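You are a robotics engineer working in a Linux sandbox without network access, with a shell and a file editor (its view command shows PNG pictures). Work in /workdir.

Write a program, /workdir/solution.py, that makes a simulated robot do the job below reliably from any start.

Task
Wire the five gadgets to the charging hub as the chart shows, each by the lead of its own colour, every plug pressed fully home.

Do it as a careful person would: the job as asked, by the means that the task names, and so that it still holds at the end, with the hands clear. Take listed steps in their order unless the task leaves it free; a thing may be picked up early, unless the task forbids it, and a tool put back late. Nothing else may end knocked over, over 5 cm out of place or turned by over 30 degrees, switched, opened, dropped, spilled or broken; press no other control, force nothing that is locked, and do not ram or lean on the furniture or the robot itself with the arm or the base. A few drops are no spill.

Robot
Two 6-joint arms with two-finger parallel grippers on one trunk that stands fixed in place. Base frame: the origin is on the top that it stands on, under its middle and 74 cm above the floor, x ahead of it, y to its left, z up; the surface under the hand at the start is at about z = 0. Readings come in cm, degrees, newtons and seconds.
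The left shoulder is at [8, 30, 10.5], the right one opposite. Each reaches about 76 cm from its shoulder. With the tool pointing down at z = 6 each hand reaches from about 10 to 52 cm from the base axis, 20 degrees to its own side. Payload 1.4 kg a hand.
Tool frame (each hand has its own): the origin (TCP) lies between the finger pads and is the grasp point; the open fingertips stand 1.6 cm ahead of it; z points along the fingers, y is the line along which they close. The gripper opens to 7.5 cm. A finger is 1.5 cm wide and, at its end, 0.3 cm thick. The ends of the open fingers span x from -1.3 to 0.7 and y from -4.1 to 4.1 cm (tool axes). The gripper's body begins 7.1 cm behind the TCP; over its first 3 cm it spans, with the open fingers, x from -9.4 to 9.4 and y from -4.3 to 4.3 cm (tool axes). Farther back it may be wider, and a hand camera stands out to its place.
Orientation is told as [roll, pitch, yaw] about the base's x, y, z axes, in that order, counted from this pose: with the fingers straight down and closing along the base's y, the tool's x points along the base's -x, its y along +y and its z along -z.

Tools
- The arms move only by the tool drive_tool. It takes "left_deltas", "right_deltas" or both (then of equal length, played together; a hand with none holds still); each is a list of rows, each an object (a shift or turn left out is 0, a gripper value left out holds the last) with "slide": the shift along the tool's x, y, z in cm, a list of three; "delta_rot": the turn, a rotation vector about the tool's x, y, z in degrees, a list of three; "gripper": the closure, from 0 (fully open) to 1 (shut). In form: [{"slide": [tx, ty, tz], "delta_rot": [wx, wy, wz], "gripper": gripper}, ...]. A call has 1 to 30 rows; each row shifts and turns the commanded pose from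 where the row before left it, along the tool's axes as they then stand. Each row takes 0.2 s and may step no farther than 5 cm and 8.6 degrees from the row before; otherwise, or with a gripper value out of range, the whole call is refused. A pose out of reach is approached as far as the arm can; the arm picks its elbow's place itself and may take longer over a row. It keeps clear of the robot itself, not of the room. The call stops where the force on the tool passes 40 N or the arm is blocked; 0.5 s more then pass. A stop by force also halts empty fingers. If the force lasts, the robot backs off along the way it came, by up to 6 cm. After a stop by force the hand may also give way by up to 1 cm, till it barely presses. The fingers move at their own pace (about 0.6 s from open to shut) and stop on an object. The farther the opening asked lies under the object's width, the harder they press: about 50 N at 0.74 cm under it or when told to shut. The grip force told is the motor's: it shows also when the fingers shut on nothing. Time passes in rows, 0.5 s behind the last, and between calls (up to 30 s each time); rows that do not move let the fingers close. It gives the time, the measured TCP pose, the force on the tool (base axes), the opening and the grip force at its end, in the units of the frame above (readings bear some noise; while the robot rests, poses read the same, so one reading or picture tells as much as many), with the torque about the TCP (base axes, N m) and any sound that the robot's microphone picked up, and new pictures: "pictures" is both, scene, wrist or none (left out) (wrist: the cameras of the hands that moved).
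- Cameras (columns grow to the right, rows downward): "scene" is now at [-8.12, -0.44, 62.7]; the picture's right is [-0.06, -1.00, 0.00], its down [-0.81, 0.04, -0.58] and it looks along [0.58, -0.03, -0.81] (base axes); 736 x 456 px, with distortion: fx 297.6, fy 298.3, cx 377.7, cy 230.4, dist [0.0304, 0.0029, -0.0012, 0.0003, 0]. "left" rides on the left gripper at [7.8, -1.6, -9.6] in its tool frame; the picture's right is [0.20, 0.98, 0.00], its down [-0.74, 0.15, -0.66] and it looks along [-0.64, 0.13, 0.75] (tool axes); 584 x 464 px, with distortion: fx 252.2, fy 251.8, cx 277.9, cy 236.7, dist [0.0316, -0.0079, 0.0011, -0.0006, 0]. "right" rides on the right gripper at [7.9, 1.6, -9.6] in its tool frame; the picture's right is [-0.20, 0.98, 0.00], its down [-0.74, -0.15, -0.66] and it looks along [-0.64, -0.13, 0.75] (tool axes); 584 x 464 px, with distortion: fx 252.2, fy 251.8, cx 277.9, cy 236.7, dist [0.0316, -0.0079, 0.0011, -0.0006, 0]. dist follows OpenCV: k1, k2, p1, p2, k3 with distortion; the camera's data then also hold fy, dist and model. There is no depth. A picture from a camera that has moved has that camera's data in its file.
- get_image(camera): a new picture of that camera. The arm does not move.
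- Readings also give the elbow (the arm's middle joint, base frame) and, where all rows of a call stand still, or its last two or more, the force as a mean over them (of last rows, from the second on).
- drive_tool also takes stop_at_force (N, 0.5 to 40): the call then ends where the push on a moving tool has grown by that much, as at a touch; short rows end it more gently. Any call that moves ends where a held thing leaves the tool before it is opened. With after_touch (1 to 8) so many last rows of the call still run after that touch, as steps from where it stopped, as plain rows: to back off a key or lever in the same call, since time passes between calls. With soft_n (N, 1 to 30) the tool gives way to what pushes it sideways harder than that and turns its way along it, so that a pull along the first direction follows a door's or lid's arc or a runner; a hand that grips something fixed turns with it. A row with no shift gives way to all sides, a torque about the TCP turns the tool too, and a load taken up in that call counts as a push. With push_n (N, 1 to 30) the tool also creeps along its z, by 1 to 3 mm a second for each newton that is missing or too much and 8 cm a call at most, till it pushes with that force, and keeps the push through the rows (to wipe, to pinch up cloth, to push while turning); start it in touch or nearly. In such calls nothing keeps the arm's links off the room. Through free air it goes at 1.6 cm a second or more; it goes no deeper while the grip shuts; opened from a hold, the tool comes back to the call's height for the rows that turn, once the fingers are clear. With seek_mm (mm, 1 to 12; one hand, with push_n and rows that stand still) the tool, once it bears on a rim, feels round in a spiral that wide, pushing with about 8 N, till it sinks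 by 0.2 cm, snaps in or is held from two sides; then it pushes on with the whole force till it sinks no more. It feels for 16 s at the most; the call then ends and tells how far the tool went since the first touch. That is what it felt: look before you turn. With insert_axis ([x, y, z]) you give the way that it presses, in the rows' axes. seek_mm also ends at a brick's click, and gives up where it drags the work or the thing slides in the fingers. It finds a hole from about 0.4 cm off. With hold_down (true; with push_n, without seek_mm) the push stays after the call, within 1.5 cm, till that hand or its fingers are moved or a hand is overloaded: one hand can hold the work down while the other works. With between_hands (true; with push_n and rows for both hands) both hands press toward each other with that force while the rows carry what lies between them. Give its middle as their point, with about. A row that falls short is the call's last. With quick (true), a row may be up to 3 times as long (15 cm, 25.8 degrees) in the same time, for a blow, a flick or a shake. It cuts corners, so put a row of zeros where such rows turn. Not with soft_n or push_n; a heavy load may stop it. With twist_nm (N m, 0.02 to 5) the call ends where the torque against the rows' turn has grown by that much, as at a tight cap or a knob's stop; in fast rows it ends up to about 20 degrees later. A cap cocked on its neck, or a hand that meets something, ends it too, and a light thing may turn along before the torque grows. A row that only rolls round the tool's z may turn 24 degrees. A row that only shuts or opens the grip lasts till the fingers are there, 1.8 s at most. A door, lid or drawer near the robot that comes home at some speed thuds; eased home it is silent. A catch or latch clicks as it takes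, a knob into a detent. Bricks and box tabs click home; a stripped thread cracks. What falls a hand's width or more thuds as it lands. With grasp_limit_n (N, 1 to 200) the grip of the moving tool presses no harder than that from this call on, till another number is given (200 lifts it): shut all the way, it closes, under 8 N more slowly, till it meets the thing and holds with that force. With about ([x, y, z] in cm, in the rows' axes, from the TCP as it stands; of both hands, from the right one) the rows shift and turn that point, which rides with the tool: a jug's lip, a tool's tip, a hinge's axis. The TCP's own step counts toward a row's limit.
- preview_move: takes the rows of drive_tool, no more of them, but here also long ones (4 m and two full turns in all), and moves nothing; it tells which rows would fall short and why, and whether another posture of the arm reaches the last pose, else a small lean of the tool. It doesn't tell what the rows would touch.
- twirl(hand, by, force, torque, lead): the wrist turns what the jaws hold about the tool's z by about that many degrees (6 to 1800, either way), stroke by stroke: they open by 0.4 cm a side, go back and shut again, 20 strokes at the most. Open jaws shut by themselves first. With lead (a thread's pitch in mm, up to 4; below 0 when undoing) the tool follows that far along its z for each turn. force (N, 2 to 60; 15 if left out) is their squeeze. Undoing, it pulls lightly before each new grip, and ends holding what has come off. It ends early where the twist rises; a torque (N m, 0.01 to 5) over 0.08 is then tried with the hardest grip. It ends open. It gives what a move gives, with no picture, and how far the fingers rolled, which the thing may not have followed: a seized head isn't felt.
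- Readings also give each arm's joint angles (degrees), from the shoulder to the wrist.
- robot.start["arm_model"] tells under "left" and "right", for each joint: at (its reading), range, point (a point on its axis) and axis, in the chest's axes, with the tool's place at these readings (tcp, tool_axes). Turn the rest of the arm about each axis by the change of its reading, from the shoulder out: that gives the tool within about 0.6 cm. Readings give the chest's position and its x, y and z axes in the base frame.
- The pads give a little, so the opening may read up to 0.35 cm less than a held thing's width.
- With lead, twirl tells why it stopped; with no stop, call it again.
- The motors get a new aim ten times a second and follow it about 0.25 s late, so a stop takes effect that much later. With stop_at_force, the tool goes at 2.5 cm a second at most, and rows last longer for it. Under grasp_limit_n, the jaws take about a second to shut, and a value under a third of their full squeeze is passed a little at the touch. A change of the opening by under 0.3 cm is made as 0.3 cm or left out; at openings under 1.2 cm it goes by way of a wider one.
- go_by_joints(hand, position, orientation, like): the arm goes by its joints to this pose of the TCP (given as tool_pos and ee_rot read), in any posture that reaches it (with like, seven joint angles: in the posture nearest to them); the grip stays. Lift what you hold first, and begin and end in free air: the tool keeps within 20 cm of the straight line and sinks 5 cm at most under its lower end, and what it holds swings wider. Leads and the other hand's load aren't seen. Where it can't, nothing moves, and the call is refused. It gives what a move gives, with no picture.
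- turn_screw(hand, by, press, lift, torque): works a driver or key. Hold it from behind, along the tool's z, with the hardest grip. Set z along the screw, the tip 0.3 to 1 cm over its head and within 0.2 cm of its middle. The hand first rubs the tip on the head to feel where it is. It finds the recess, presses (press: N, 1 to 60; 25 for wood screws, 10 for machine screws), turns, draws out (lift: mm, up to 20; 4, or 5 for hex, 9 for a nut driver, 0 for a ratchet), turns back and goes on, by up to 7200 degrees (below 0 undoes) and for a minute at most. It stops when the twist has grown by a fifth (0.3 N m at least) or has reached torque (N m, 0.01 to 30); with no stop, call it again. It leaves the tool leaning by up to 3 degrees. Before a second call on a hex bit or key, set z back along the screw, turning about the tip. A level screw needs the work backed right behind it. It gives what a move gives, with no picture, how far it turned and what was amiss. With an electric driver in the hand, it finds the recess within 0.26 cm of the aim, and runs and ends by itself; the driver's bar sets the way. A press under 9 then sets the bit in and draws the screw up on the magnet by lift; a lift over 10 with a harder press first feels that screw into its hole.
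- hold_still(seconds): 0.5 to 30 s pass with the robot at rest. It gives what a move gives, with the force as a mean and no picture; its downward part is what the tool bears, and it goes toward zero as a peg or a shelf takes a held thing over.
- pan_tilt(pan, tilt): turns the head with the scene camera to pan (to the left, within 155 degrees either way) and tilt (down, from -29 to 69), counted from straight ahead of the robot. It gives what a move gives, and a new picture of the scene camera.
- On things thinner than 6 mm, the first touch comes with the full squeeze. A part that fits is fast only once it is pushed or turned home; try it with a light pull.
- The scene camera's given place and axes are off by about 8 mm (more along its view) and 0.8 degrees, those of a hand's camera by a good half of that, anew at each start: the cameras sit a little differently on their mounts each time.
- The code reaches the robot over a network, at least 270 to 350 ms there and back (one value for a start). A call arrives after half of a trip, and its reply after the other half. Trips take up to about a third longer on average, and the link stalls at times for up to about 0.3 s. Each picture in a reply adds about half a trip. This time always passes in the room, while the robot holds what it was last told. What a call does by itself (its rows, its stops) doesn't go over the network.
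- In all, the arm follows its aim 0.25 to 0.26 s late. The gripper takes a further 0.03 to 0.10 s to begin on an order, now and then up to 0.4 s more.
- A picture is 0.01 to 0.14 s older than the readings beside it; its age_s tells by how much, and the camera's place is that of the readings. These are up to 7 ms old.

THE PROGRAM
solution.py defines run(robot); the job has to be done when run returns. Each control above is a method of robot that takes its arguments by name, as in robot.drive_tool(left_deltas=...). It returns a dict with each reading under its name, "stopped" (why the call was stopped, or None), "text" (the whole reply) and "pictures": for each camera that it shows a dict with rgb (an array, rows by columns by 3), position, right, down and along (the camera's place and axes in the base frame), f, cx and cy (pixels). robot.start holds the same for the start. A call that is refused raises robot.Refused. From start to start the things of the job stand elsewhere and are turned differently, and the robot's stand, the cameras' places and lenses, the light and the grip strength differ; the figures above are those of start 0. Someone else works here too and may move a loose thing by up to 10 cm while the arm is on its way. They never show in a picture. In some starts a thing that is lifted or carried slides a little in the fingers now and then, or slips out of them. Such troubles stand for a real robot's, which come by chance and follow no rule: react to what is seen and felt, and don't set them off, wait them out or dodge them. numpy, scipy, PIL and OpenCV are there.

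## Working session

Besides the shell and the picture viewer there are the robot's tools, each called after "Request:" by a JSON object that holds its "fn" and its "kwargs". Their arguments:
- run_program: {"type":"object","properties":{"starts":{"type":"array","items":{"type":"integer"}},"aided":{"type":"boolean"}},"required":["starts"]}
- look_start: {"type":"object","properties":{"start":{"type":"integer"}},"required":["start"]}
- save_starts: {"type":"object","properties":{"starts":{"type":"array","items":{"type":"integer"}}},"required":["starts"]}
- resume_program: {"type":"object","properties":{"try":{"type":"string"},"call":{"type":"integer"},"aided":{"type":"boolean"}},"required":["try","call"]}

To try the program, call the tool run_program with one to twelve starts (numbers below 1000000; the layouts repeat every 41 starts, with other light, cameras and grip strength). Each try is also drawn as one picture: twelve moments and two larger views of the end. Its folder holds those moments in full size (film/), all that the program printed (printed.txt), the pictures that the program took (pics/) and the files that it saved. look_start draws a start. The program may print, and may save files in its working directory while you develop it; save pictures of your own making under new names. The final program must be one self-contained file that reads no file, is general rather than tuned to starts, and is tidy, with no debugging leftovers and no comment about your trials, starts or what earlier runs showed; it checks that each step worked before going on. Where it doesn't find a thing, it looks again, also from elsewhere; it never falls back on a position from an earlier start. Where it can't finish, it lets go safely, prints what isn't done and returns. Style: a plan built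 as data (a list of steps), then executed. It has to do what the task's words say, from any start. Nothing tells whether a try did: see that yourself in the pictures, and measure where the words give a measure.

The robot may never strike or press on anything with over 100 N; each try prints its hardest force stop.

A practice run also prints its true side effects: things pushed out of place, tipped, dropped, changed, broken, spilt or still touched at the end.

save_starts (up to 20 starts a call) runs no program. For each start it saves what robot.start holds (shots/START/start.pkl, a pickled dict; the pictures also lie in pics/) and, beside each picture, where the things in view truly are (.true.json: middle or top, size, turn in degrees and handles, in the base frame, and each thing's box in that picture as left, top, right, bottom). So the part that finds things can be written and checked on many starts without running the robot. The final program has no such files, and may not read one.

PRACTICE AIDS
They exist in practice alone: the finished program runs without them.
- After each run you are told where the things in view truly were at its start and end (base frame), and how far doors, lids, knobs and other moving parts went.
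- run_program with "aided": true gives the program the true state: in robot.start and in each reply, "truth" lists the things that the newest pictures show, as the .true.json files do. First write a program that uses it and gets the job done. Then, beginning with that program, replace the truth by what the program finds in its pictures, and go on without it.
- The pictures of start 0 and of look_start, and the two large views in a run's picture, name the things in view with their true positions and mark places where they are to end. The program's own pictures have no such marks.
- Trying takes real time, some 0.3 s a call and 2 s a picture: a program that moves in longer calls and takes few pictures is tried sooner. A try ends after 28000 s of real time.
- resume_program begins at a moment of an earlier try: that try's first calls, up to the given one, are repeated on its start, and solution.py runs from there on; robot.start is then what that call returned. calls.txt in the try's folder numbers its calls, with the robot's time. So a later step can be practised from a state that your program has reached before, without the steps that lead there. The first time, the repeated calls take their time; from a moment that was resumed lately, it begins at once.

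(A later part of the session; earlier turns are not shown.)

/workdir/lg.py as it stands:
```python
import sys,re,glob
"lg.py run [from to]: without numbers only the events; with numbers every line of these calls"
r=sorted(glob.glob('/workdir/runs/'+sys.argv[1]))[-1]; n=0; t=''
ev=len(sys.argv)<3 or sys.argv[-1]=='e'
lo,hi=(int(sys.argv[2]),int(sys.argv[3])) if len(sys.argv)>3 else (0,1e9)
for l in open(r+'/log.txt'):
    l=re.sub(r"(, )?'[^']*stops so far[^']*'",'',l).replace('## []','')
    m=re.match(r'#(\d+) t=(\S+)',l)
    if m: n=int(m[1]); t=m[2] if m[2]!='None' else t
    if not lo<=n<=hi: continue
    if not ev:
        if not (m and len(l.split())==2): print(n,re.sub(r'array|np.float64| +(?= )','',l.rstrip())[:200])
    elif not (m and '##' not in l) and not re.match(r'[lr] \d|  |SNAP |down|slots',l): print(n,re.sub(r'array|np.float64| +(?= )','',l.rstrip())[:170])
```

```bash
cd /workdir && ls runs | tail -15 && python3 lg.py 049_start355 0 800 e | head -150
```

```text
046_start314
047_start314
048_start314
049_start330
049_start331
049_start332
049_start334
049_start343
049_start345
049_start355
049_start357
049_start358
049_start363
049_start364
049_start367
0 STEP fold the arms out of the way
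6 STEP find the hub
7 STEP read the chart
8 STEP calibrate the arms
42 calibrated [1413 1463 1516 1752 1372 1113 1124 1846 435 1638 594 721 898 1435 1368 698 950 1205 1353 630 1134 421 174 1119 934] [-0.5 -0.53 0.74 -0.05 0.56 -1.65] [ 0.2 -
42 hub [47.31 4.55 0. ] [-1.01 0.93 0. ] 0.79351956
42 STEP find the gadgets and the leads
43 STEP draw the leads off the gadgets
43 STEP plug in the leads that arch over a gadget
43 STEP stand the gadgets against the rail
44 PUSH red [44.06 33.69 -9. ] [48.46 34.02 0. ] left
46 check_gadget red [0.51 0.09] 0.4 13625
49 pushed [ 0.76 -0.02 0.65] 8.518293857630404
50 PUSH yellow [ 44.68 -22.95 11.71] [ 47.36 -23.54 0. ] right
55 check_gadget yellow [0.19 0.11] 0.61 11533
58 pushed [0.85 0.07 0.73] 8.278518520523892
59 PUSH green [ 40.74 -33.81 -0.4 ] [ 47.06 -33.78 0. ] right
60 check_gadget green [ 0.34 -0.11] 0.41 13685
63 pushed [ 0.87 -0.01 0.49] 7.532778116094396
68 STEP plug the white lead into the wifi router
69 STATE white [38.52 9.1 81.92] True 0.12 True False [33.94 9.37 88. ]
69 LAY white gadget [ 34.62 -8.07 147.92] right 0 {'gadget': ([29.36, -3.62, 9.12]), 'hub': ([28.26, 0.83, 15.2 ])} 2.693283739617079
71 cord [-0.14 0.03 0.2 ] -0.0 -0.2 1.0 0.94
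77 width 0.32 0.4
78 cord held 0.32 5.8
88 STATE white [28.87 -1.76 25.85] True 0.12 False False [26.71 3.9 36.87]
88 TAKE white gadget [28.87 -1.76 25.85] right
90 close look [28.87 -1.76 25.85] [([-0.08, -0.01, -1.07], 1.0, 1.49)]
94 width 1.28 1.4
95 face [ 0.47 -0.26 -0.29] 0.63 [-5.84 -0.01 5.31]
96 held [-0.01 0.04] 0.39 0.53
97 face [-0.24 0.35 -0.14] 0.51 [-1.5 0.04 0.22]
100 face [ 0.25 -0.2 -0.14] 0.48 [-0.11 -0.07 0.6 ]
100 touch [-0.35 0.14 0.6 ] [-3.6 -0.9 0.4]
101 spiral [0. 0.] [0. 0.] [ 0.15 -0.1 0.1 ] [-2.2 0.7 -0.9]
102 press 11 [ 0.6 -0.23 0.26] [-10.1 -1.7 -0.2] False
103 #103 t=269.9 ## ['heard: snap']
103 press 17 [ 0.99 -0.34 0.36] [-17.3 -1.4 0. ] True
104 eased [ 0.67 -0.12 0.15] [-1.5 -0.3 0. ]
106 STEP plug the white lead into port 5
110 TAKE white hub [27.03 4.48 87.58] right
112 close look [27.03 4.48 87.58] [([-0.15, 0.16, 0.01], 1.0, 1.92)]
116 width 1.7 1.8
117 face [ 0.11 -0.09 -0.16] 0.77 [-5.78 -0.01 5.26]
118 held [0.01 0.31] 0.42 0.56
119 face [-0.18 0.22 -0.01] 0.74 [-1.45 -0.06 0.2 ]
122 face [ 0.29 -0.33 -0.06] 0.75 [0.22 0.08 0.83]
122 touch [-0.07 0.41 0.88] [-3.6 0.9 -0.2]
123 spiral [0. 0.] [0. 0.] [ 0.22 -0.01 0.3 ] [-1.4 -1.2 -0.6]
124 press 11 [ 0.62 -0.18 0.41] [-10.5 0.5 -0.9] False
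125 #125 t=328.7 ## ['heard: snap']
125 press 17 [ 1.22 -0.24 0.51] [-16. -0.5 -0.5] True
126 eased [ 0.86 -0.04 0.24] [-0.4 -1.2 -1. ]
128 STEP plug the green lead into the mosquito trap
132 STATE green [ 36.26 -10.28 70.97] True 0.64 False True [32.11 -8.9 70.63]
132 LAY green gadget [ 25.24 -35.8 190.97] right 0 {'gadget': ([ 35.71, -20. , 59.82]), 'hub': ([ 31.91, -17.83, 59.48])} 5.606195266130025
134 cord [0. 0. 0.] -0.0 0.0 0.93 0.93
138 width 0.32 0.4
139 cord held 0.32 7.2
149 LAY green gadget [ 20.93 -43.71 393.27] right 0 {'gadget': ([ 38.22, -17.5 , 60. ]), 'hub': ([ 34.41, -15.3 , 60. ])} 8.270922582455439
151 cord [-1.53 2.2 3.19] -0.0 0.2 0.97 0.0
156 width 0.32 0.4
157 cord held 0.32 4.8
168 TAKE green gadget [ 41.29 -20.49 14.57] right
170 close look [ 41.29 -20.49 14.57] [([-0.25, 0.47, -0.54], 1.0, 1.23)]
175 width 0.9 1.4
175 STRETCH [ 35.31 -35.49 -45. ]
184 TAKE green gadget [ 31.34 -20.02 64.5 ] right
186 close look [ 31.34 -20.02 64.5 ] [([-0.08, -0.02, -6.15], 1.0, 1.36)]
192 width 1.32 1.4
193 face [ 0.25 -0.2 -0.17] 0.73 [-5.76 0.11 5.54]
194 held [-0.02 0.3 ] 0.6 0.65
195 face [ 0.69 -0.11 -0.13] 0.59 [-1.66 -0.02 -0.08]
198 face [-0.28 0.14 -0.15] 0.17 [-0.77 -0.05 0.13]
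198 touch [-0.77 -0.05 0.13] [ 0.3 0.8 -0.8]
199 spiral [0. 0.] [0. 0.] [ 0.11 -0.08 0.09] [-2. 0.8 -0.9]
200 press 11 [0.46 0.01 0.3 ] [-13.3 0.5 0.9] False
201 #201 t=525.7 ## ['heard: snap']
201 press 17 [1.01 0.05 0.41] [-19.9 1.8 2.5] True
202 eased [ 0.7 -0.01 0.18] [-0.7 -0.2 -1.7]
204 STEP plug the green lead into port 4
208 TAKE green hub [ 36.62 -34.29 -40.38] right
210 close look [ 36.62 -34.29 -40.38] [([-0.23, -0.38, -15.02], 1.0, 1.86)]
215 width 1.92 1.8
215 TROUBLE the fingers have not closed on the green plug alone
218 STEP plug the green lead into port 4
222 RELAY green hub [ 34.15 -32.62 143.34] [ 35.31 0.38 -45. ] right [-0.05 -0. 1.66] [-0.67 0. -0.74]
224 close look [ 34.15 -32.62 143.34] [([2.08, -2.31, -203.15], 1.0, 1.9)]
228 width 0.9 1.8
228 TROUBLE the right arm has no low way for the plug
231 STEP plug the green lead into port 4
235 TUG green hub [ 36.73 -34.35 -38.32] [ 33.55 -30.54 267.68] [-7. 12.12 0. ] right [ 0. 0. -1.]
237 cord [-0.27 0.19 0.4 ] -0.0 0.2 0.53 0.45
240 width 0.22 0.4
241 cord held 0.2 0.1
241 TROUBLE the fingers have not closed on the green cord alone
243 STEP plug the green lead into port 4
247 TUG green hub [ 34.93 -35.38 -89.91] [ 35.23 -30.2 270.09] [-2.43 13.79 0. ] right [ 0. 0. -1.]
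249 cord [-0.56 0.38 0.8 ] -0.0 0.2 1.0 0.0
253 width 0.32 0.4
254 cord held 0.32 5.9
262 TAKE green hub [ 35.48 -21.49 -57.6 ] left
264 close look [ 35.48 -21.49 -57.6 ] [([0.72, -0.28, 12.87], 1.0, 2.06)]
269 width 0.92 1.8
269 STRETCH [35.31 11.51 45. ]
278 TAKE green hub [34.74 5.93 33.62] left
280 close look [34.74 5.93 33.62] [([-0.12, 0.7, 11.82], 1.0, 1.53)]
285 width 0.9 1.8
285 STRETCH [35.31 11.93 45. ]
294 TAKE green hub [34.89 6.55 33.71] left
296 close look [34.89 6.55 33.71] [([-0.09, 0.74, 11.13], 1.0, 1.45)]
300 width 0.9 1.8
300 STRETCH [23.31 9.55 30. ]
309 TUG green hub [ 23.15 10.4 431.46] [ 21.57 5.45 440.46] [ 5. -8.66 0. ] right [ 0. 0. -1.]
311 cord [0. 0. 0.] -0.0 -0.2 1.0 1.0
315 width 0.9 0.4
316 cord held 0.9 35.8
316 TROUBLE the fingers have not closed on the green cord alone
319 STEP plug the red lead into the pocket radio
323 STATE red [ 35.88 45.55 123.32] False 0.1 False False [ 32.14 43.23 121.72]
323 LAY red gadget [ 27.75 24.58 210.32] left 0 {'gadget': ([37.7 , 36.95, 40.62]), 'hub': ([34.93, 40.37, 39.02])} 11.400003243618155
325 cord [0. 0. 0.] -0.0 0.0 0.97 0.97
329 width 0.32 0.4
330 cord held 0.32 6.7
340 STATE red [37.41 33.99 17.14] True 0.08 False False [34.7 36.45 10.69]
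340 LAY red gadget [15.36 43.62 89.14] left 20 {'gadget': ([38.03, 43.03, 39.22]), 'hub': ([34.59, 44.3 , 32.78])} 11.084652415699933
342 cord [0. 0. 0.] -0.0 0.0 0.96 0.96
346 width 0.3 0.4
347 cord held 0.32 6.4
357 TAKE red gadget [37.45 41.6 40.78] left
359 close look [37.45 41.6 40.78] [([-0.2, -0.03, 2.4], 1.0, 1.14), ([-4.65, 2.13, 7.04], 1.0, 1.72)]
364 width 1.1 1.2
365 face [-0.05 -0.11 -0.07] 0.64 [-5.53 -0. 5.48]
366 held [0.09 0.25] 0.52 0.81
367 face [-0.15 0.14 -0.14] 0.5 [-1.56 0.05 -0.08]
370 face [ 0.24 -0. -0.13] 0.48 [0.18 0.16 0.79]
370 touch [-0.06 0.16 0.78] [-5.4 0.6 1.6]
371 spiral [0. 0.] [0. 0.] [0.19 0.11 0.11] [-1.4 0.1 -1.5]
372 press 11 [0.61 0.02 0.28] [-10.3 -0.2 -0.5] False
373 #373 t=937.3 ## ['heard: snap']
373 press 17 [ 1.27 -0.01 0.42] [-15.6 0. -2.4] True
374 eased [0.95 0.02 0.09] [-4.4 -0.1 -2.3]
376 STEP plug the red lead into port 3
380 TAKE red hub [36.28 44.6 88.47] left
382 close look [36.28 44.6 88.47] [([-0.11, -0.05, 4.7], 1.0, 1.55)]
386 width 1.7 1.8
387 face [-0.11 -0.06 -0.09] 0.73 [-5.61 0.24 5.23]
388 held [0.11 0.27] 0.67 0.78
389 face [-0.08 0.05 -0.03] 0.68 [-1.49 -0.12 0.09]
392 face [ 0.18 0.21 -0.01] 0.69 [ 0.25 -0.05 0.81]
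```

```bash
cd /workdir && wc -l parts/*.py && cat parts/p8a_leads.py | head -420
```

```text
    23 parts/p0_head.py
   177 parts/p1_kin.py
   185 parts/p2_view.py
   390 parts/p3_things.py
   122 parts/p4_faces.py
   298 parts/p5_motion.py
   171 parts/p6_station.py
   269 parts/p7_gadgets.py
   669 parts/p8a_leads.py
   301 parts/p8b_plugs.py
    76 parts/p9_run.py
  2681 total


# ---------------------------------------------------------------- seeing the leads

ENDS = ("hub", "gadget")
CROWDED = 0.35


def other_end(end):
    return ENDS[end == ENDS[0]]


def plug_shape(colour, end):
    return PLUGS["wide" if end == "hub" else GADGETS[colour].socket]


def plugs_in(station):
    return [station.socket(*plug)[2] + block(-4.0, 0, 2.0, -0.7, 0.7) for plug in station.plugged]


def fixed_solids(station, colour=None):
    """The hub, the gadgets and the plugs that are in.  Feet before which a plug of this colour shows are left out."""
    things = [("white", HUB, station.hub), *((name, GADGETS[name], pose) for name, pose in station.gadgets.items())]
    return [np.maximum(body_hull(body, pose), [-np.inf, -np.inf, 1.6 if colour and name in unlike(colour) else 0])
            for name, body, pose in things] + plugs_in(station)


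def free_plugs(station, colour, scene):
    """The poses of a lead's loose plugs in a head view, by their ends."""
    view, hidden, shares = scene
    ends = [end for end in ENDS if (colour, end) not in station.plugged]
    if not ends:
        return {}
    found = find_plugs(view, shares, colour, plug_shape(colour, ends[-1]), hidden | covered(view, fixed_solids(station, colour), 1),
                       (0, rail_x(station.hub)), (station.hub[1] - 52, station.wall), 0.2, 8)
    note("  plugs", colour, [(s.pose.round(1).tolist(), round(float(s.quality), 2), round(float(s.breadth), 2)) for s in found])  #DEV
    anchors = [station.socket(colour, end)[2] for end in ENDS if end not in ends]
    found = [sighting for sighting in found if sighting.quality > 0.35 and sighting.middle[1] < station.wall - 1
             and all(distance(sighting.middle, anchor) < GADGETS[colour].cord + 8 for anchor in anchors)][:len(ends)]
    if station.second_look and station.second_look[0] == colour:
        _, seemed, closer = station.second_look
        found = [replace(s, pose=closer) if distance(s.middle, seemed) < 1.3 else s for s in found]
    found.sort(key=lambda sighting: -sighting.breadth)
    if len(found) < len(ends):
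        ends = ends[::-1] if found and found[0].breadth < 1.5 else ends
    if colour in station.identified:
        known_end, place = station.identified[colour]
        if any(distance(sighting.pose, place) < 1.5 and end != known_end for sighting, end in zip(found, ends)):
            ends = ends[::-1]
    return {end: sighting.pose for end, sighting in zip(ends, found)}


def unlike(colour):
    """The colours that cannot be taken for this one: the rim of a blue thing on wood looks white."""
    return set(TINTS) - ({"blue", "white"} if colour in ("blue", "white") else {colour})


def clutter(station, colour, poses, wider=1.0):
    """How much of other things, or of the robot, shows round a plug of this colour at each of these poses."""
    view, hidden, shares = station.scene
    things = np.max([hidden.astype(np.float32), *(shares[name + " cord"] for name in TINTS if name != colour)], 0)
    beside = np.array([(x - BY_HANDLE, y, 0.3) for x in np.arange(-2.2 * wider, 2.3 * wider, 0.55)
                       for y in np.arange(-1.8 * wider, 1.9 * wider, 0.45)])
    return ramp(view.sample(np.array([placed(beside, pose) for pose in poses]), things, outside=1).max(-1), 0.3, 0.7)


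def crowding(station, colour, pose, back, breadth):
    """How much lies where the fingers would come down to take a plug or a cord this far behind a pose."""
    view, _, shares = station.scene
    things = covered(view, fixed_solids(station), 1)
    tips = covered(view, [placed(block(0, 1, 0.8, 0.3, 0.7), place) for name in GADGETS if name != colour
                          for place in station.loose[name].values()])

    def most(colours, ys):
        grid = plane_grid(placed(np.array([-back, 0, 0.3]), pose), along(pose[2]), along(pose[2] + 90),
                          np.linspace(-1.0, 0.8, 7), np.r_[ys, -ys])
        return np.sort(view.sample(grid, np.max([tips, *(shares[name] for name in colours)], 0) * ~things), None)[-2]

    return max(0.6 * most([name + " cord" for name in unlike(colour)], np.linspace(0, breadth / 2 + 0.7, 6)),
               most(TINTS, breadth / 2 + np.array([0.65, 0.85])))


def cord_map(station, colour):
    """How plainly each pixel of the head view shows this cord; where something may hide it, it counts a little."""
    view, hidden, shares = station.scene
    crossed = np.max([shares[name + " cord"] for name in unlike(colour)], 0)
    cord = np.maximum(shares[colour + " cord"], 0.3 * crossed)
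    cord[hidden | covered(view, fixed_solids(station, colour), 1)] = 0.3
    cord[covered(view, [placed(block(-2.7, 1, 2.0, 0, 1), pose) for pose in station.loose[colour].values()])] = 0
    return cord


def trace_cord(view, cord, length, starts, finish=None):
    """The likeliest course of a cord from one of these poses, toward its other end if that is known.

    Gives a pose for every cm of its length, and whether the cord shows there.
    """
    turns = np.arange(-36, 37, 9)
    courses, scores = np.array([[[*start, 1.0]] for start in starts]), np.zeros(len(starts))
    for left in range(length)[::-1]:
        last = courses[:, -1, None]
        angles = np.radians(last[..., 2] + turns / 2)
        places = last[..., :2] + np.stack([np.cos(angles), np.sin(angles)], -1)
        shown = view.sample(np.dstack([places, np.full(angles.shape, 0.2)]), cord)
        retraced = (abs(places[:, :, None] - courses[:, None, :-4, :2]).max(-1) < 0.6).any(-1)
        steps = np.dstack([places, last[..., 2] + turns, shown]).reshape(-1, 4)
        totals = (scores[:, None] + ramp(shown, 0.1, 0.7) * (1 - 0.8 * retraced) - 0.3 * (turns / 36) ** 2).ravel()
        ranks = totals if finish is None else totals - np.maximum(np.hypot(*(steps[:, :2] - finish[:2]).T) - left - 2, 0)
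        order = np.argsort(-ranks)
        firsts = np.unique(np.round(steps[order, :3] / [0.4, 0.4, 15]), axis=0, return_index=True)[1]
        keep = order[np.sort(firsts)[:250]]
        courses, scores = np.concatenate([courses[keep // len(turns)], steps[keep, None]], 1), totals[keep]
    return courses[0, :, :3], courses[0, :, 3] > 0.35


def cord_end(station, colour, end):
    """The pose at which the cord seems to leave a plug, lying or plugged in, or None if the plug does not show."""
    if (colour, end) in station.plugged:
        _, pose, socket = station.socket(colour, end)
        view = station.scene[0]
        return np.r_[view.on_level(view.project(socket - 3.6 * along(pose[2])), 0.2)[0, :2], pose[2] + 180]
    pose = station.loose[colour].get(end)
    return None if pose is None else pose - 3.2 * along(pose[2]) + [0, 0, 180]


def trace_lead(station, colour, end="gadget"):
    """The course of a lead from this end to the other, and where it shows.  Without a plug, any stretch of it will do."""
    view, cord, length = station.scene[0], cord_map(station, colour), GADGETS[colour].cord
    start, finish = (cord_end(station, colour, name) for name in (end, other_end(end)))
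    if start is not None:
        return trace_cord(view, cord, length, [start], finish)
    if finish is None:
        grid = plane_grid(0.2 * UP, along(0), along(90), np.arange(4, station.hub[0] - 5, 0.25),
                          np.arange(station.hub[1] - 42, station.wall - 2, 0.25))
        above = view.sample(grid, cord)
        thin = cv2.blur(above, (5, 5)) - cv2.blur(above, (21, 21))
        seed = grid.reshape(-1, 3)[thin.argmax(), :2]
        course, shown = trace_cord(view, cord, length, [(*seed, heading) for heading in range(0, 360, 15)])
        finish = course[np.cumsum(shown - 0.5).argmax()] + [0, 0, 180]
    course, shown = trace_cord(view, cord, length, [finish])
    return course[::-1] + [0, 0, 180], shown[::-1]


def anchored_strand(station, colour, end):
    """The stretch of a lead next to the plug that is in at this end."""
    return trace_lead(station, colour, end)[0][:GADGETS[colour].cord // 3]


def is_draped(station, colour):
    """Whether a good part of a lead lies on or behind the hub or the gadgets."""
    view, course = station.scene[0], trace_lead(station, colour)[0]
    behind = view.sample(course[None] * [1, 1, 0], covered(view, fixed_solids(station)).astype(np.float32))
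    return behind.sum() > 9


def is_arched(station, colour):
    """Whether a lead arches over the router.  Only on that white top can a cord be made out."""
    view = station.scene[0]
    top = view.rgb[covered(view, [placed(top_of(GADGETS["white"].solids[0]) * [0.85, 0.85, 1], station.gadgets["white"])])]
    if colour == "white" or not len(top):
        return False
    tinged = tint_share(top / (np.median(top, 0) + 1), np.divide(TINTS[colour], TINTS["white"])) > 0.2
    if tinged.any(): note("arched", colour, tinged.sum())  #DEV
    return tinged.sum() > 8 and is_draped(station, colour)


def is_crossed(station, colour):
    """Whether another lead lies over or under this one."""
    def line(name):
        plugs = [pose - back * along(pose[2]) for pose in station.loose[name].values() for back in (0, 1, 2)]
        return np.vstack([trace_lead(station, name)[0], *plugs])[:, :2]

    others = np.vstack([line(name) for name in GADGETS if name != colour])
    return np.linalg.norm(line(colour)[:, None] - others, axis=2).min() < 0.75


def lies_under(station, colour, end, pose):
    """Whether the strand from the plug that is in passes over the loose one.  Taken with it, it would drag the gadget along."""
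    if (colour, other_end(end)) not in station.plugged:
        return False
    return min(distance(place, pose - BY_HANDLE * along(pose[2])) for place in anchored_strand(station, colour, other_end(end))) < 1.9


def is_empty(station, colour, end):
    """Whether a socket is in plain view and no cord comes out of it."""
    view, hidden, shares = station.scene
    _, pose, socket = station.socket(colour, end)
    grid = plane_grid(socket, along(pose[2] + 90), along(pose[2]), np.linspace(-0.8, 0.8, 9), np.linspace(-4.5, -3, 4))
    cord = np.maximum(shares[colour + " cord"], hidden | covered(view, station.standing_before(pose)))
    return (end == "hub" or colour in station.measured) and view.sample(grid, cord).max(1).mean() < 0.45


def survey_plugs(station):
    station.survey()
    if not station.all_home:
        station.plugged = [plug for plug in station.plugged if not is_empty(station, *plug)]
    station.loose = {colour: free_plugs(station, colour, station.scene) for colour in GADGETS}


# ---------------------------------------------------------------- taking plugs and cords

PLUG_TILT = 42
HOVER = 6.5
CARRY = 3.5
STAND_OFF = 6.5
LOOK_RISE = 5.5  # from this far above its socket, the face shows below the fingers
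BY_HANDLE = 1.35  # how far behind the front of its handle a plug is taken
CORD_OPENING = 2.0
CORD_GRIP = 0.26  # fingers that shut fully would sink a cord into their pads, where it is not felt and may cling
CORD_TILTS = (0, 20, PLUG_TILT)  # upright fingers have most of their pads on a cord


def plug_hold(heading=0, tilt=PLUG_TILT, lean=0, back=BY_HANDLE):
    """The tool's pose in a lying plug's frame, with the fingertips on the table on either side of it."""
    axes = rx(lean) @ aim(heading, tilt)
    return -back * along(0) - 0.75 * along(heading) + 0.012 * abs(lean) * UP - axes @ FINGER_HEEL, axes


def facing(socket, heading, held, gap, across=0.0, rise=0.0):
    """The tool's pose that holds the front of a plug's handle this far before a socket."""
    axes = rz(heading) @ held[1].T
    return socket + rz(heading) @ [-gap, across, rise] - axes @ held[0], axes


def held_as_planned(shape, tilt=PLUG_TILT):
    place, axes = plug_hold(0, tilt)
    return (shape.height / 2 * UP - place) @ axes, axes.T


def viewpoint(arm, socket, heading, held):
    """A pose before a socket with the plug's nose down, so that the hand's camera sees it against the table."""
    far = ramp(distance(socket, arm_base(arm.hand)), 54, 59)
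    position, axes = facing(socket, heading, (held[0], held[1] @ ry(-18)), STAND_OFF, 0, 0.5)
    return position + 4 * far * along(bearing(arm_base(arm.hand) - socket)), axes


def can_take(arm, pose, hold, room, slack=0):
    return arm.reaches([tool_at(pose + [0, 0, twist], hold, rise) for twist in {-slack, slack} for rise in (0, HOVER)],
                       room, 0.2, 3.0)


def arms_for_socket(station, colour, end):
    _, pose, socket = station.socket(colour, end)
    held = held_as_planned(plug_shape(colour, end))
    poses = [facing(socket, pose[2], held, gap, 0, rise) for gap, rise in ((0.5, 0), (STAND_OFF, 0), (STAND_OFF, LOOK_RISE))]
    return [arm for arm in sorted(station.arms, key=lambda arm: distance(arm_base(arm.hand), socket))
            if arm.reaches(poses + [viewpoint(arm, socket, pose[2], held)], station.room(), -0.3, 2.0)]


def look_closely(station, arm, colour, shape, pose):
    """Checks with the hand's camera that a plug still lies there, and gives its pose more exactly."""
    view, hidden = arm.look()
    middle = placed(np.array([-BY_HANDLE, 0, 0]), pose)
    shares = colour_shares(view, middle, 14)
    found = find_plugs(view, shares, colour, shape, hidden | covered(view, fixed_solids(station, colour)),
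                       (middle[0] - 4.5, middle[0] + 4.5), (middle[1] - 4.5, middle[1] + 4.5), 0.1, 3)
    note("close look", pose, [(np.round(s.pose - pose, 2).tolist(), round(float(s.quality), 2), round(float(s.breadth), 2)) for s in found])  #DEV
    twins = [place for place in station.loose[colour].values() if distance(place, pose) > 0.5]
    found = [sighting.toward(pose[2]) for sighting in found if all(distance(sighting.pose, place) > 1.5 for place in twins)
             and sighting.quality > (0.3 if distance(sighting.middle, middle) < 1.5 else 0.7)]
    for sighting in found:
        if distance(sighting.middle, middle) < 1.5 and abs(wrap(sighting.pose[2] - pose[2])) < 25:
            # The hand's slanting view is sure across its line of sight; along it, the head's steep one is better.
            sight_line = along(bearing(middle - view.position))
            return sighting.pose - 0.75 * np.clip((sighting.pose - pose) @ sight_line, -0.8, 0.8) * sight_line
    if found and not station.second_look:
        station.second_look = colour, middle, min(found, key=lambda sighting: distance(sighting.middle, middle)).pose
        raise Trouble(f"the {colour} plug lies otherwise than it seemed")
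    handle = covered(view, [placed(plug_solids(shape)[0], pose)]) & ~hidden
    note("  colour there", handle.sum(), shares[colour][handle].mean() if handle.any() else None)  #DEV
    if handle.sum() > 50 and shares[colour][handle].mean() < 0.2:
        raise Trouble(f"the {colour} plug is no longer where it was")
    return pose


def was_missed(station, colour, pose):
    return any(name == colour and distance(place, pose) < 0.8 for name, place in station.misses)


def pinch(arm, pose, hold, width, grip=0.0):
    """Feels for the table with the fingertips on either side of something so wide and closes them."""
    arm.settle(*tool_at(pose, hold, 1.6), within=0.12, step=2.0)
    if arm.pose[0][2] > tool_at(pose, hold, 2.4)[0][2]:
        raise Trouble("something holds the hand up")
    for depth in (0.35, 0.7, 1.05):
        arm.move(*tool_at(pose, hold, -depth), push=(0 * UP, FINGER_HEEL), step=0.7)
        if arm.pose[0][2] > tool_at(pose, hold, 0.27 - depth)[0][2]:
            break
    if abs(hold[1][2, 1]) > 0.05:  # a leaning hand stands on one finger and has to sink as it closes
        arm.move(*tool_at(pose, hold, -depth - 0.25), push=(0 * UP, FINGER_HEEL), opening=width + 0.4, still=3)
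    arm.station.second_look = None
    note("down", arm.pose[0] - tool_at(pose, hold)[0], arm.force)  #DEV
    arm.shut(grip)
    note("width", arm.opening, width)  #DEV


def take_plug(station, arm, colour, end, pose, hold):
    """Looks at a lying plug from close by and grips it.  Gives False if it stands on edge between the fingers."""
    shape, other = plug_shape(colour, end), other_end(end)
    arm.travel(arm.model.joints(*tool_at(pose, hold, HOVER)), station.room(), opening=shape.width + 1.5, look=True)
    seen = look_closely(station, arm, colour, shape, pose)
    station.misses.append((colour, pose))
    pinch(arm, seen, hold, shape.width)
    misfit = {name: arm.opening + 0.1 - plug_shape(colour, name).width for name in ENDS}
    if abs(misfit[other]) < 0.12 and (colour, other) not in station.plugged:
        station.misses.pop()
        station.identified[colour] = other, pose
        raise Trouble(f"this is the {colour} plug for the {other}")
    if arm.opening < 0.6 or misfit[end] > 0.2:
        raise Trouble(f"the fingers have not closed on the {colour} plug alone")
    station.misses.pop()
    return misfit[end] > -0.2


def look_at_cord(station, arm, colour, spot):
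    """Where the hand's camera finds the cord that the head saw at this spot, and how high: one in the air seems farther off."""
    view, hidden = arm.look()
    cord = np.where(hidden, np.float32(0.3), ramp(colour_shares(view, spot, 14)[colour], 0.1, 0.6))
    seemed = np.r_[spot[:2], 0.2]
    toward_head = (station.scene[0].position - seemed) / station.scene[0].position[2]
    heights, asides, slants = np.array(list(itertools.product(np.arange(0, 6, 0.2), np.arange(-1, 1.05, 0.1), (0, 0.2, -0.2)))).T
    places = seemed + np.outer(heights, toward_head) + np.outer(asides, along(spot[2] + 90))
    ways = along(spot[2]) + np.outer(slants, along(spot[2] + 90))
    shown = view.sample(places[:, None] + np.linspace(-0.8, 0.8, 9)[:, None] * ways[:, None], cord).mean(1)
    best = np.argmax(shown - 0.05 * heights - 0.2 * abs(asides))
    note("cord", places[best] - seemed, round(asides[best], 2), slants[best], round(float(shown[best]), 2), round(float(shown[30:33].max()), 2))  #DEV
    return np.r_[places[best, :2], spot[2]], heights[best]


def take_cord(station, arm, colour, spot, hold):
    arm.travel(arm.model.joints(*tool_at(spot, hold, HOVER)), station.room(), opening=CORD_OPENING, look=True)
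    station.misses.append((colour, spot))
    seen, height = look_at_cord(station, arm, colour, spot)
    hold = hold[0] + (height > 2) * (height - 0.4) * UP, hold[1]
    pinch(arm, seen, hold, 0.4, CORD_GRIP)
    arm.move(*tool_at(seen, hold, 1.0), step=1.0)
    note("cord held", arm.opening, station.reply[arm.hand + "_gripper_force"])  #DEV
    if not arm.squeezes or arm.opening > 0.5:
        raise Trouble(f"the fingers have not closed on the {colour} cord alone")
    station.misses.pop()


def is_free(station, colour, spot):
    return crowding(station, colour, spot, 0, 0.6) < CROWDED and not was_missed(station, colour, spot)


def grips(station, pose, back, leans=(0,), tilts=(PLUG_TILT, 20, 0)):
    """The arms and holds with which a plug or a cord can be taken, the handiest first."""
    room = station.room(grow=0.4, floor=-5)
    for lean, tilt, heading, arm in itertools.product(leans, tilts, (0, 180), station.arms):
        hold = plug_hold(heading, tilt, lean, back)
        if can_take(arm, pose, hold, room, 3):
            yield arm, hold


def set_down(arm, pose, hold, opening):
    arm.move(*tool_at(pose, hold, 0.2), step=1.0)
    arm.open(opening)
    arm.move(*tool_at(pose, hold, HOVER), step=2.0)


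def carry_plug(station, arm, goal):
    position, axes = arm.pose
    lifted = position + max(CARRY + 1.7 - position[2], 0) * UP, axes
    path = arm.level_route(lifted, goal, station.room(), arm.opening, (0, 4))
    if path is None:
        raise Trouble(f"the {arm.hand} arm has no low way for the plug")
    arm.follow((arm.straight(lifted) or []) + path, step=2.5, look=True)


# ---------------------------------------------------------------- laying a whole lead out anew
# A lead is a springy hairpin.  Lifted by its bend it comes free of the others and hangs in its own shape.

# How far the bend has gone back and how high it is while a lead is laid, in lengths of the hairpin.
LAYING = ((0, 1.12), (0.35, 0.88), (0.7, 0.52), (0.92, 0.12), (1, 0.03))
HAIRPIN_GAP = 4.4
ON_THE_BEND, BY_THE_BEND = (0, 1, -1, 2, -2), (3, -3, 4, -4, 5, -5)  # cm along the cord


def riding(pose, frame, goals):
    """Where a pose gets to if it rides along with a frame that goes to these poses."""
    x, y, _ = (pose - frame) @ rz(frame[2])
    cosine, sine = np.cos(np.radians(goals[..., 2])), np.sin(np.radians(goals[..., 2]))
    return goals + np.stack([x * cosine - y * sine, x * sine + y * cosine, 0 * sine + pose[2] - frame[2]], -1)


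def hairpin(station, colour, offsets):
    """The free spots so far from a lead's bend, the poses of its plugs when it is at ease, and the frame between these."""
    course, shown = trace_lead(station, colour)
    plugs = station.loose[colour]
    turning = (course[6:, 2] - course[:-6, 2]) * shown[3:-3]
    off_middle = abs(np.arange(len(turning)) - len(turning) // 2) * len(plugs) / 2
    k = np.argmax(abs(turning) - 6 * off_middle ** 2)
    if abs(turning[k]) < 50:
        return [], None, None
    bend = np.r_[course[k + 3, :2], wrap(course[k + 3, 2] + 90 * np.sign(turning[k]))]
    if len(plugs) < 2 or abs(distance(*plugs.values()) - HAIRPIN_GAP) > 1.2 or abs(wrap(np.subtract(*plugs.values())[2])) > 25:
        plugs = {end: bend + rz(bend[2]) @ [GADGETS[colour].cord / 2 + 2, side * HAIRPIN_GAP / 2, 0] for end, side in zip(ENDS, (1, -1))}
    middle = np.mean(list(plugs.values()), 0)
    spots = [np.r_[course[n, :2], course[n - 1:n + 2, 2].mean()] for n in np.add(k + 3, offsets) if 0 < n < len(shown) and shown[n]]
    return [spot for spot in spots if is_free(station, colour, spot)], plugs, np.r_[middle[:2], bearing(middle - bend)]


def way_to_socket(station, colour, end, poses):
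    """How far forward, and how far outward from its other strand, a plug has to go from these poses to its socket."""
    x, y = (station.socket(colour, end)[2][:2] - [STAND_OFF, 0] - poses[..., :2]).T
    cosine, sine = np.cos(np.radians(poses[..., 2])), np.sin(np.radians(poses[..., 2]))
    return x * cosine + y * sine, (y * cosine - x * sine) * (1 if end == "hub" else -1)


def would_kink(station, colour, end, pose):
    """Whether the first plug of a lead would be pushed back along its own cord or drawn across the other strand."""
    forward, outward = way_to_socket(station, colour, end, pose)
    return outward < (7 if -forward > 0.45 * GADGETS[colour].cord else -5)


def in_the_lane(station, colour, end, poses):
    """How far the second plug lies in the way of the first one's cord, which would come to lie over it."""
    x, y = abs(station.socket(colour, end)[2] - poses).T[:2]
    return np.maximum(9 - y, 0) * ramp(x, 18, 12)
```

```bash
cd /workdir && sed -n 420,700p parts/p8a_leads.py
```

```text
    return np.maximum(9 - y, 0) * ramp(x, 18, 12)


def lies_well(station, colour, end):
    """Whether a loose lead can be plugged in as it lies, with this end first."""
    plugs = station.loose[colour]
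    if len(plugs) < len(ENDS) or any(crowding(station, colour, pose, BY_HANDLE, 2.0) > CROWDED for pose in plugs.values()):
        return False
    second = plugs[other_end(end)]
    return in_the_lane(station, colour, end, second) < 5 and (station.on_top == colour or (
        any(grips(station, second, BY_HANDLE)) and not would_kink(station, colour, end, plugs[end]) and not is_crossed(station, colour)))


def hanging_path(arm, hold, stops):
    """The joint path of a hand that holds a cord, through stops (x, y, heading, height).  Up high it may lean outward."""
    path = []
    for a, b in zip(stops, stops[1:]):
        for stop in np.linspace(a, b, int(np.linalg.norm((b - a) / [2, 2, 6, 2])) + 2)[1:]:
            position, axes = tool_at(stop, hold, stop[3])
            spot = stop[[0, 1, 3]]
            leans = (turn(-lean * along(bearing(spot - arm_base(arm.hand)) + 90)) for lean in np.arange(0, min(6 + 3 * spot[2], 60), 3))
            joints = (arm.model.joints(spot + lean @ (position - spot), lean @ axes) for lean in leans)
            path.append(next((q for q in joints if q is not None), None))
            if path[-1] is None or len(path) > 1 and abs(path[-1] - path[-2]).max() > 30:
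                return None
    return path


def lay_out_goals(station, colour, end, plugs, frame, spot):
    """Poses for a hairpin's frame with both plugs on bare table and the first one near its socket, the best first."""
    socket = station.socket(colour, end)[2]
    goals = np.array(list(itertools.product(np.arange(station.hub[0] - 11, 16, -2.5), socket[1] + np.arange(-15, 31, 2.5),
                                            np.arange(-30, 121, 15))))
    first, second, bend = (riding(pose, frame, goals) for pose in (plugs[end], plugs[other_end(end)], spot))
    forward, outward = way_to_socket(station, colour, end, first)
    cost = (0.12 * np.hypot(forward, outward) + 0.15 * np.maximum(-forward, 0) + 0.5 * np.maximum(3 - 0.3 * forward - outward, 0)
            + 0.02 * abs(wrap(first[:, 2])) + 0.1 * np.maximum(station.hub[0] - 16 - goals[:, 0], 0)
            + 0.05 * np.hypot(*way_to_socket(station, colour, other_end(end), second))
            + 0.3 * np.maximum(station.hub[1] - 48 - bend[:, 1], 0) + 0.3 * np.maximum(13 - bend[:, 0], 0)
            + 4 * clutter(station, colour, bend) + 0.6 * in_the_lane(station, colour, end, second))
    for poses in (first, second):
        cost += 6 * clutter(station, colour, poses) + 3 * clutter(station, colour, poses, 1.6)
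    middles = np.c_[(goals[:, :2] + bend[:, :2]) / 2, np.zeros((len(goals), 2))]
    roomy = (Room.gaps(middles, [TRUNK, *ARM_BASES]).min(1) > 4) & (np.maximum(first, second)[:, 1] < station.wall - 6)
    order = [k for k in np.argsort(cost) if roomy[k]]
    return zip(cost[order], goals[order], first[order], second[order], bend[order])


def plan_lay_out(station, colour, end, offsets):
    """The arm, the hold, the spot on the bend, the path and the bend's last pose for laying a lead out.  Or None."""
    spots, plugs, frame = hairpin(station, colour, offsets)
    room, height = station.room(floor=-5), LAYING[0][1] * (GADGETS[colour].cord / 2 + 2)
    takers = {name: arms_for_socket(station, colour, name) for name in ENDS}

    def takeable(name, pose):
        return any(can_take(arm, pose, plug_hold(), room, 12) for arm in takers[name])

    best, lowest = None, 28
    for tilt, (rank, spot) in itertools.product(CORD_TILTS, enumerate(spots)):
        handicap = 0.12 * tilt + 0.7 * rank
        lifts = [(arm, hold, hanging_path(arm, hold, [np.r_[spot, 0], np.r_[spot, height]]))
                 for arm, hold in (grips(station, spot, 0, tilts=(tilt,)) if handicap + 3 < lowest else ())]
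        lifts = [(arm, hold, path) for arm, hold, path in lifts if arm.is_clear(path, room, 0.2, CORD_OPENING)]
        for cost, goal, first, second, bend in lay_out_goals(station, colour, end, plugs, frame, spot) if lifts else ():
            if handicap + cost > lowest:
                break
            usable = [lift for lift in lifts if can_take(lift[0], bend, lift[1], room)]
            if not usable or not takeable(end, first):
                continue
            cost += handicap + 4 * (not takeable(other_end(end), second))
            bend[2] = spot[2] + wrap(bend[2] - spot[2])
            stroke = (distance(goal, bend) + 2.5) * along(goal[2])
            stops = [np.r_[spot, height], *(np.r_[bend + (1 - back) * stroke, rise * height / LAYING[0][1]] for back, rise in LAYING)]
            for arm, hold, lift in usable if cost < lowest else ():
                path = hanging_path(arm, hold, stops)
                if arm.is_clear(path, room, 0.2, CORD_OPENING):
                    best, lowest = (arm, hold, spot, lift + path, bend), cost
                    station.predicted = {end: first, other_end(end): second}, cost  #DEV
                    break
    return best


def lay_out(station, colour, end):
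    """Lifts a lead by its bend and lays it on top of the others, with this end handy to its socket.  Gives False if no arm can."""
    plan = plan_lay_out(station, colour, end, ON_THE_BEND)
    if not plan and end in station.loose[colour] and would_kink(station, colour, end, station.loose[colour][end]):
        plan = plan_lay_out(station, colour, end, BY_THE_BEND)
    if plan:
        arm, hold, spot, path, bend = plan
        note("LAY", colour, end, spot, arm.hand, round(float(tilt_of(hold[1]))), *station.predicted)  #DEV
        take_cord(station, arm, colour, spot, hold)
        arm.follow(path, step=1.5)
        if not arm.squeezes:
            station.misses.append((colour, spot))
            raise Trouble(f"the {colour} cord has slipped")
        set_down(arm, bend, hold, CORD_OPENING)
        station.on_top = colour
    return bool(plan)


# ---------------------------------------------------------------- shifting one plug

TRAIL = 12.0  # a cord this far behind its plug hardly follows when the plug is shifted


def relay_goals(station, colour, end, pose, headings, stretch):
    """Poses at which a plug may be laid down, the best first: on the way to its socket, or with the cord drawn out.

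    Each comes with the angle through which the trailing cord would like to turn the plug.
    """
    socket, other = station.socket(colour, end)[2], other_end(end)
    goals = np.array(list(itertools.product(np.arange(station.hub[0] - 12, 11, -3), pose[1] + np.arange(-36, 37, 3), headings)))
    goals = goals[goals[:, 1] > station.hub[1] - 44]
    drawn = goals - pose + TRAIL * along(pose[2])
    strains = wrap(bearing(drawn.T) - goals[:, 2])
    cost = (0.6 * np.hypot(*(goals - pose).T[:2]) + 0.4 * np.hypot(*(goals - socket).T[:2]) + 0.05 * abs(goals[:, 2])
            + 0.001 * strains ** 2 + 0.5 * np.maximum(TRAIL - np.hypot(*drawn.T[:2]), 0) + 30 * clutter(station, colour, goals))
    if (colour, other) in station.plugged:
        away = goals - station.socket(colour, other)[2]
        spare = 0.9 * GADGETS[colour].cord - np.hypot(*away.T[:2])
        cost += 3 * np.maximum(-spare, 0) + 4 * np.maximum(spare + 7 - 0.9 * GADGETS[colour].cord, 0)
        cost += stretch * (2 * abs(spare) + 0.2 * abs(wrap(goals[:, 2] - bearing(away.T))))
    elif other in station.loose[colour]:
        cost += 4 * np.maximum(6 - np.hypot(*(goals - station.loose[colour][other]).T[:2]), 0)
    cost += sum(3 * np.maximum(15 - np.hypot(*(goals - place).T[:2]), 0) for name, place in station.on_edge if name == colour)
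    order = np.argsort(cost)[:1500]
    return zip(goals[order], strains[order])


def plan_relay(station, colour, end, pose, holds, stretch=False, part_way=False):
    """A way to lay a plug where an arm that reaches its socket can take it from behind, or just part of the way round.  Or None."""
    room, takers = station.room(floor=-5), arms_for_socket(station, colour, end)
    headings = pose[2] - np.sign(pose[2]) * np.array([55, 70, 85]) if part_way else np.arange(-105, 106, 15)
    for goal, strain in relay_goals(station, colour, end, pose, headings, stretch) if holds else ():
        behind = goal - 5 * along(goal[2])
        if part_way or any(can_take(arm, goal + [0, 0, 0.55 * strain], plug_hold(), room, 8 + 0.25 * abs(strain)) for arm in takers):
            for arm, hold in holds:
                if can_take(arm, goal, hold, room) and can_take(arm, behind, hold, room):
                    if arm.level_route(tool_at(pose, hold, CARRY), tool_at(behind, hold, 2), room, 2.0, (0,)):
                        return arm, hold, behind, goal
    return None


def lay_down(station, colour, end, arm, hold, behind, goal):
    """Carries a gripped plug to its goal, coming from behind so that the lead lies straight."""
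    carry_plug(station, arm, tool_at(behind, hold, 2))
    arm.move(*tool_at(goal, hold, 1.2), step=1.5)
    set_down(arm, goal, hold, plug_shape(colour, end).width + 1.8)


def relay(station, colour, end, pose, leans, part_way=False):
    """Lays a plug down anew, clear of other things and pointing toward the sockets.  Gives False if no arm can."""
    holds = list(itertools.islice(grips(station, pose, BY_HANDLE, leans), 8))
    plan = plan_relay(station, colour, end, pose, holds, part_way=part_way)
    if plan:
        note("RELAY", colour, end, pose, plan[3], plan[0].hand, plan[1][0], plan[1][1][:, 2])  #DEV
        take_plug(station, plan[0], colour, end, pose, plan[1])
        lay_down(station, colour, end, *plan)
    return bool(plan)


def pulls(station, colour, end, pose, spot):
    """Shifts of a spot on the cord that would bring the plug at this pose into the open, the best first."""
    shifts = np.array([length * along(heading) for length in (6, 10, 14) for heading in range(0, 360, 20)])
    if (colour, other_end(end)) in station.plugged:
        anchor = station.socket(colour, other_end(end))[2]
        slack = max(0.95 * GADGETS[colour].cord - distance(spot, pose), distance(spot, anchor))
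        shifts = shifts[np.hypot(*(spot + shifts - anchor).T[:2]) < slack]
    places = pose + shifts
    cost = (np.maximum(abs(places[:, 0] - station.hub[0] + 18) - 4, 0) + 0.25 * abs(places[:, 1] - station.socket(colour, end)[2][1])
            + 1.5 * np.maximum(shifts @ along(spot[2]) + 3, 0) + 10 * clutter(station, colour, places))
    return shifts[np.argsort(cost)][:8]


def draw_cord(station, colour, end, pose, spots):
    """Draws the part of a lead at this pose into the open by one of these spots on its cord.  Gives False if no arm can."""
    room = station.room(floor=-5)
    for spot in (spot for spot in spots if is_free(station, colour, spot)):
        holds = list(grips(station, spot, 0, tilts=CORD_TILTS))
        for shift, (arm, hold) in itertools.product(pulls(station, colour, end, pose, spot) if holds else (), holds):
            path = arm.straight(tool_at(spot + shift, hold, 1.2), tool_at(spot, hold, 1.2))
            if arm.is_clear(path, room, 0.2, 1.0) and can_take(arm, spot + shift, hold, room):
                note("TUG", colour, end, pose, spot, shift, arm.hand, hold[1][:, 2])  #DEV
                take_cord(station, arm, colour, spot, hold)
                arm.follow(path, step=1.0)
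                set_down(arm, spot + shift, hold, CORD_OPENING)
                return True
    return False


def tug(station, colour, end):
    """Draws a plug that cannot be seen or gripped into the open by its cord.  Gives False if no arm can."""
    course, shown = trace_lead(station, colour, end)
    course += [0, 0, 180]
    pose = station.loose[colour].get(end, course[0] + 3.2 * along(course[0, 2]))
    if (colour, other_end(end)) in station.plugged:  # a pull on that strand would drag what it is plugged into
        anchored = anchored_strand(station, colour, other_end(end))
        shown &= np.linalg.norm(course[:, None, :2] - anchored[:, :2], axis=2).min(1) > 1.5
    return draw_cord(station, colour, end, pose, course[2:-5][shown[2:-5]][:20])


def clear_way(station, boxes):
    """Draws a loose lead out of these boxes on the table.  Gives False if there is none that can be."""
    for colour in GADGETS:
        for end, pose in station.loose[colour].items():
            course, shown = trace_lead(station, colour, end)
            lead = np.vstack([pose, pose - 2 * along(pose[2]), course[shown] + [0, 0, 180]])
            gaps = Room.gaps(np.c_[lead[:, :2], np.zeros((len(lead), 2))], boxes).min(1)
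            worst = np.argmax(gaps < 0.4)
            if gaps[worst] < 0.4 and draw_cord(station, colour, end, lead[worst], lead[max(worst, 4):][:20]):
                return True
    return False


def draw_off(station, colour):
    """Lifts a plug round the thing that its lead is caught on and lays the lead along the table.  Gives False if no arm can."""
    room = station.room(floor=-5)
    for end, pose in station.loose[colour].items():
        course = trace_lead(station, colour, end)[0]
        snag, far_end = course[course[:, 0].argmax()], course[-1]
        halfway, wide = (pose + far_end + 2 * snag) / 4, 8 * along(bearing(course[0] - far_end))
        side = np.sign(far_end[1] - snag[1])
        holds = list(grips(station, pose, BY_HANDLE))
        for top, ahead, back, heading, (arm, hold) in itertools.product((42, 32), (14, 8, 20), (20, 24), (pose[2], 85 * side), holds):
            goal = np.array([station.hub[0] - back, far_end[1] + side * ahead, 85 * side])
            stops = [np.r_[pose, 0], np.r_[pose, 12]] + [
                np.r_[min(x, rail_x(station.hub)), y, heading, share * top]
                for (x, y, _), share in ((halfway + wide, 0.6), (snag, 0.72), (halfway - wide, 1))]
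            if can_take(arm, goal, hold, room):
                path = hanging_path(arm, hold, [*stops, np.r_[goal - 16 * along(goal[2]), top], np.r_[goal, CARRY]])
                if arm.is_clear(path, room, 0.2, 2.0):
                    note("DRAW OFF", colour, end, pose, snag, far_end, goal, arm.hand, top, hold[1][:, 2])  #DEV
                    take_plug(station, arm, colour, end, pose, hold)
                    arm.follow(path, step=1.0)
                    set_down(arm, goal, hold, plug_shape(colour, end).width + 1.5)
                    return True
    return False


def is_begun(station, colour):
    return any((colour, end) in station.plugged for end in ENDS)


def free_leads(station):
    """Draws off the leads that are caught round the hub or a gadget."""
    for colour in GADGETS:
        for _ in range(3):
            if is_begun(station, colour) or not is_draped(station, colour) or is_arched(station, colour) or not draw_off(station, colour):
                break
            survey_plugs(station)
```

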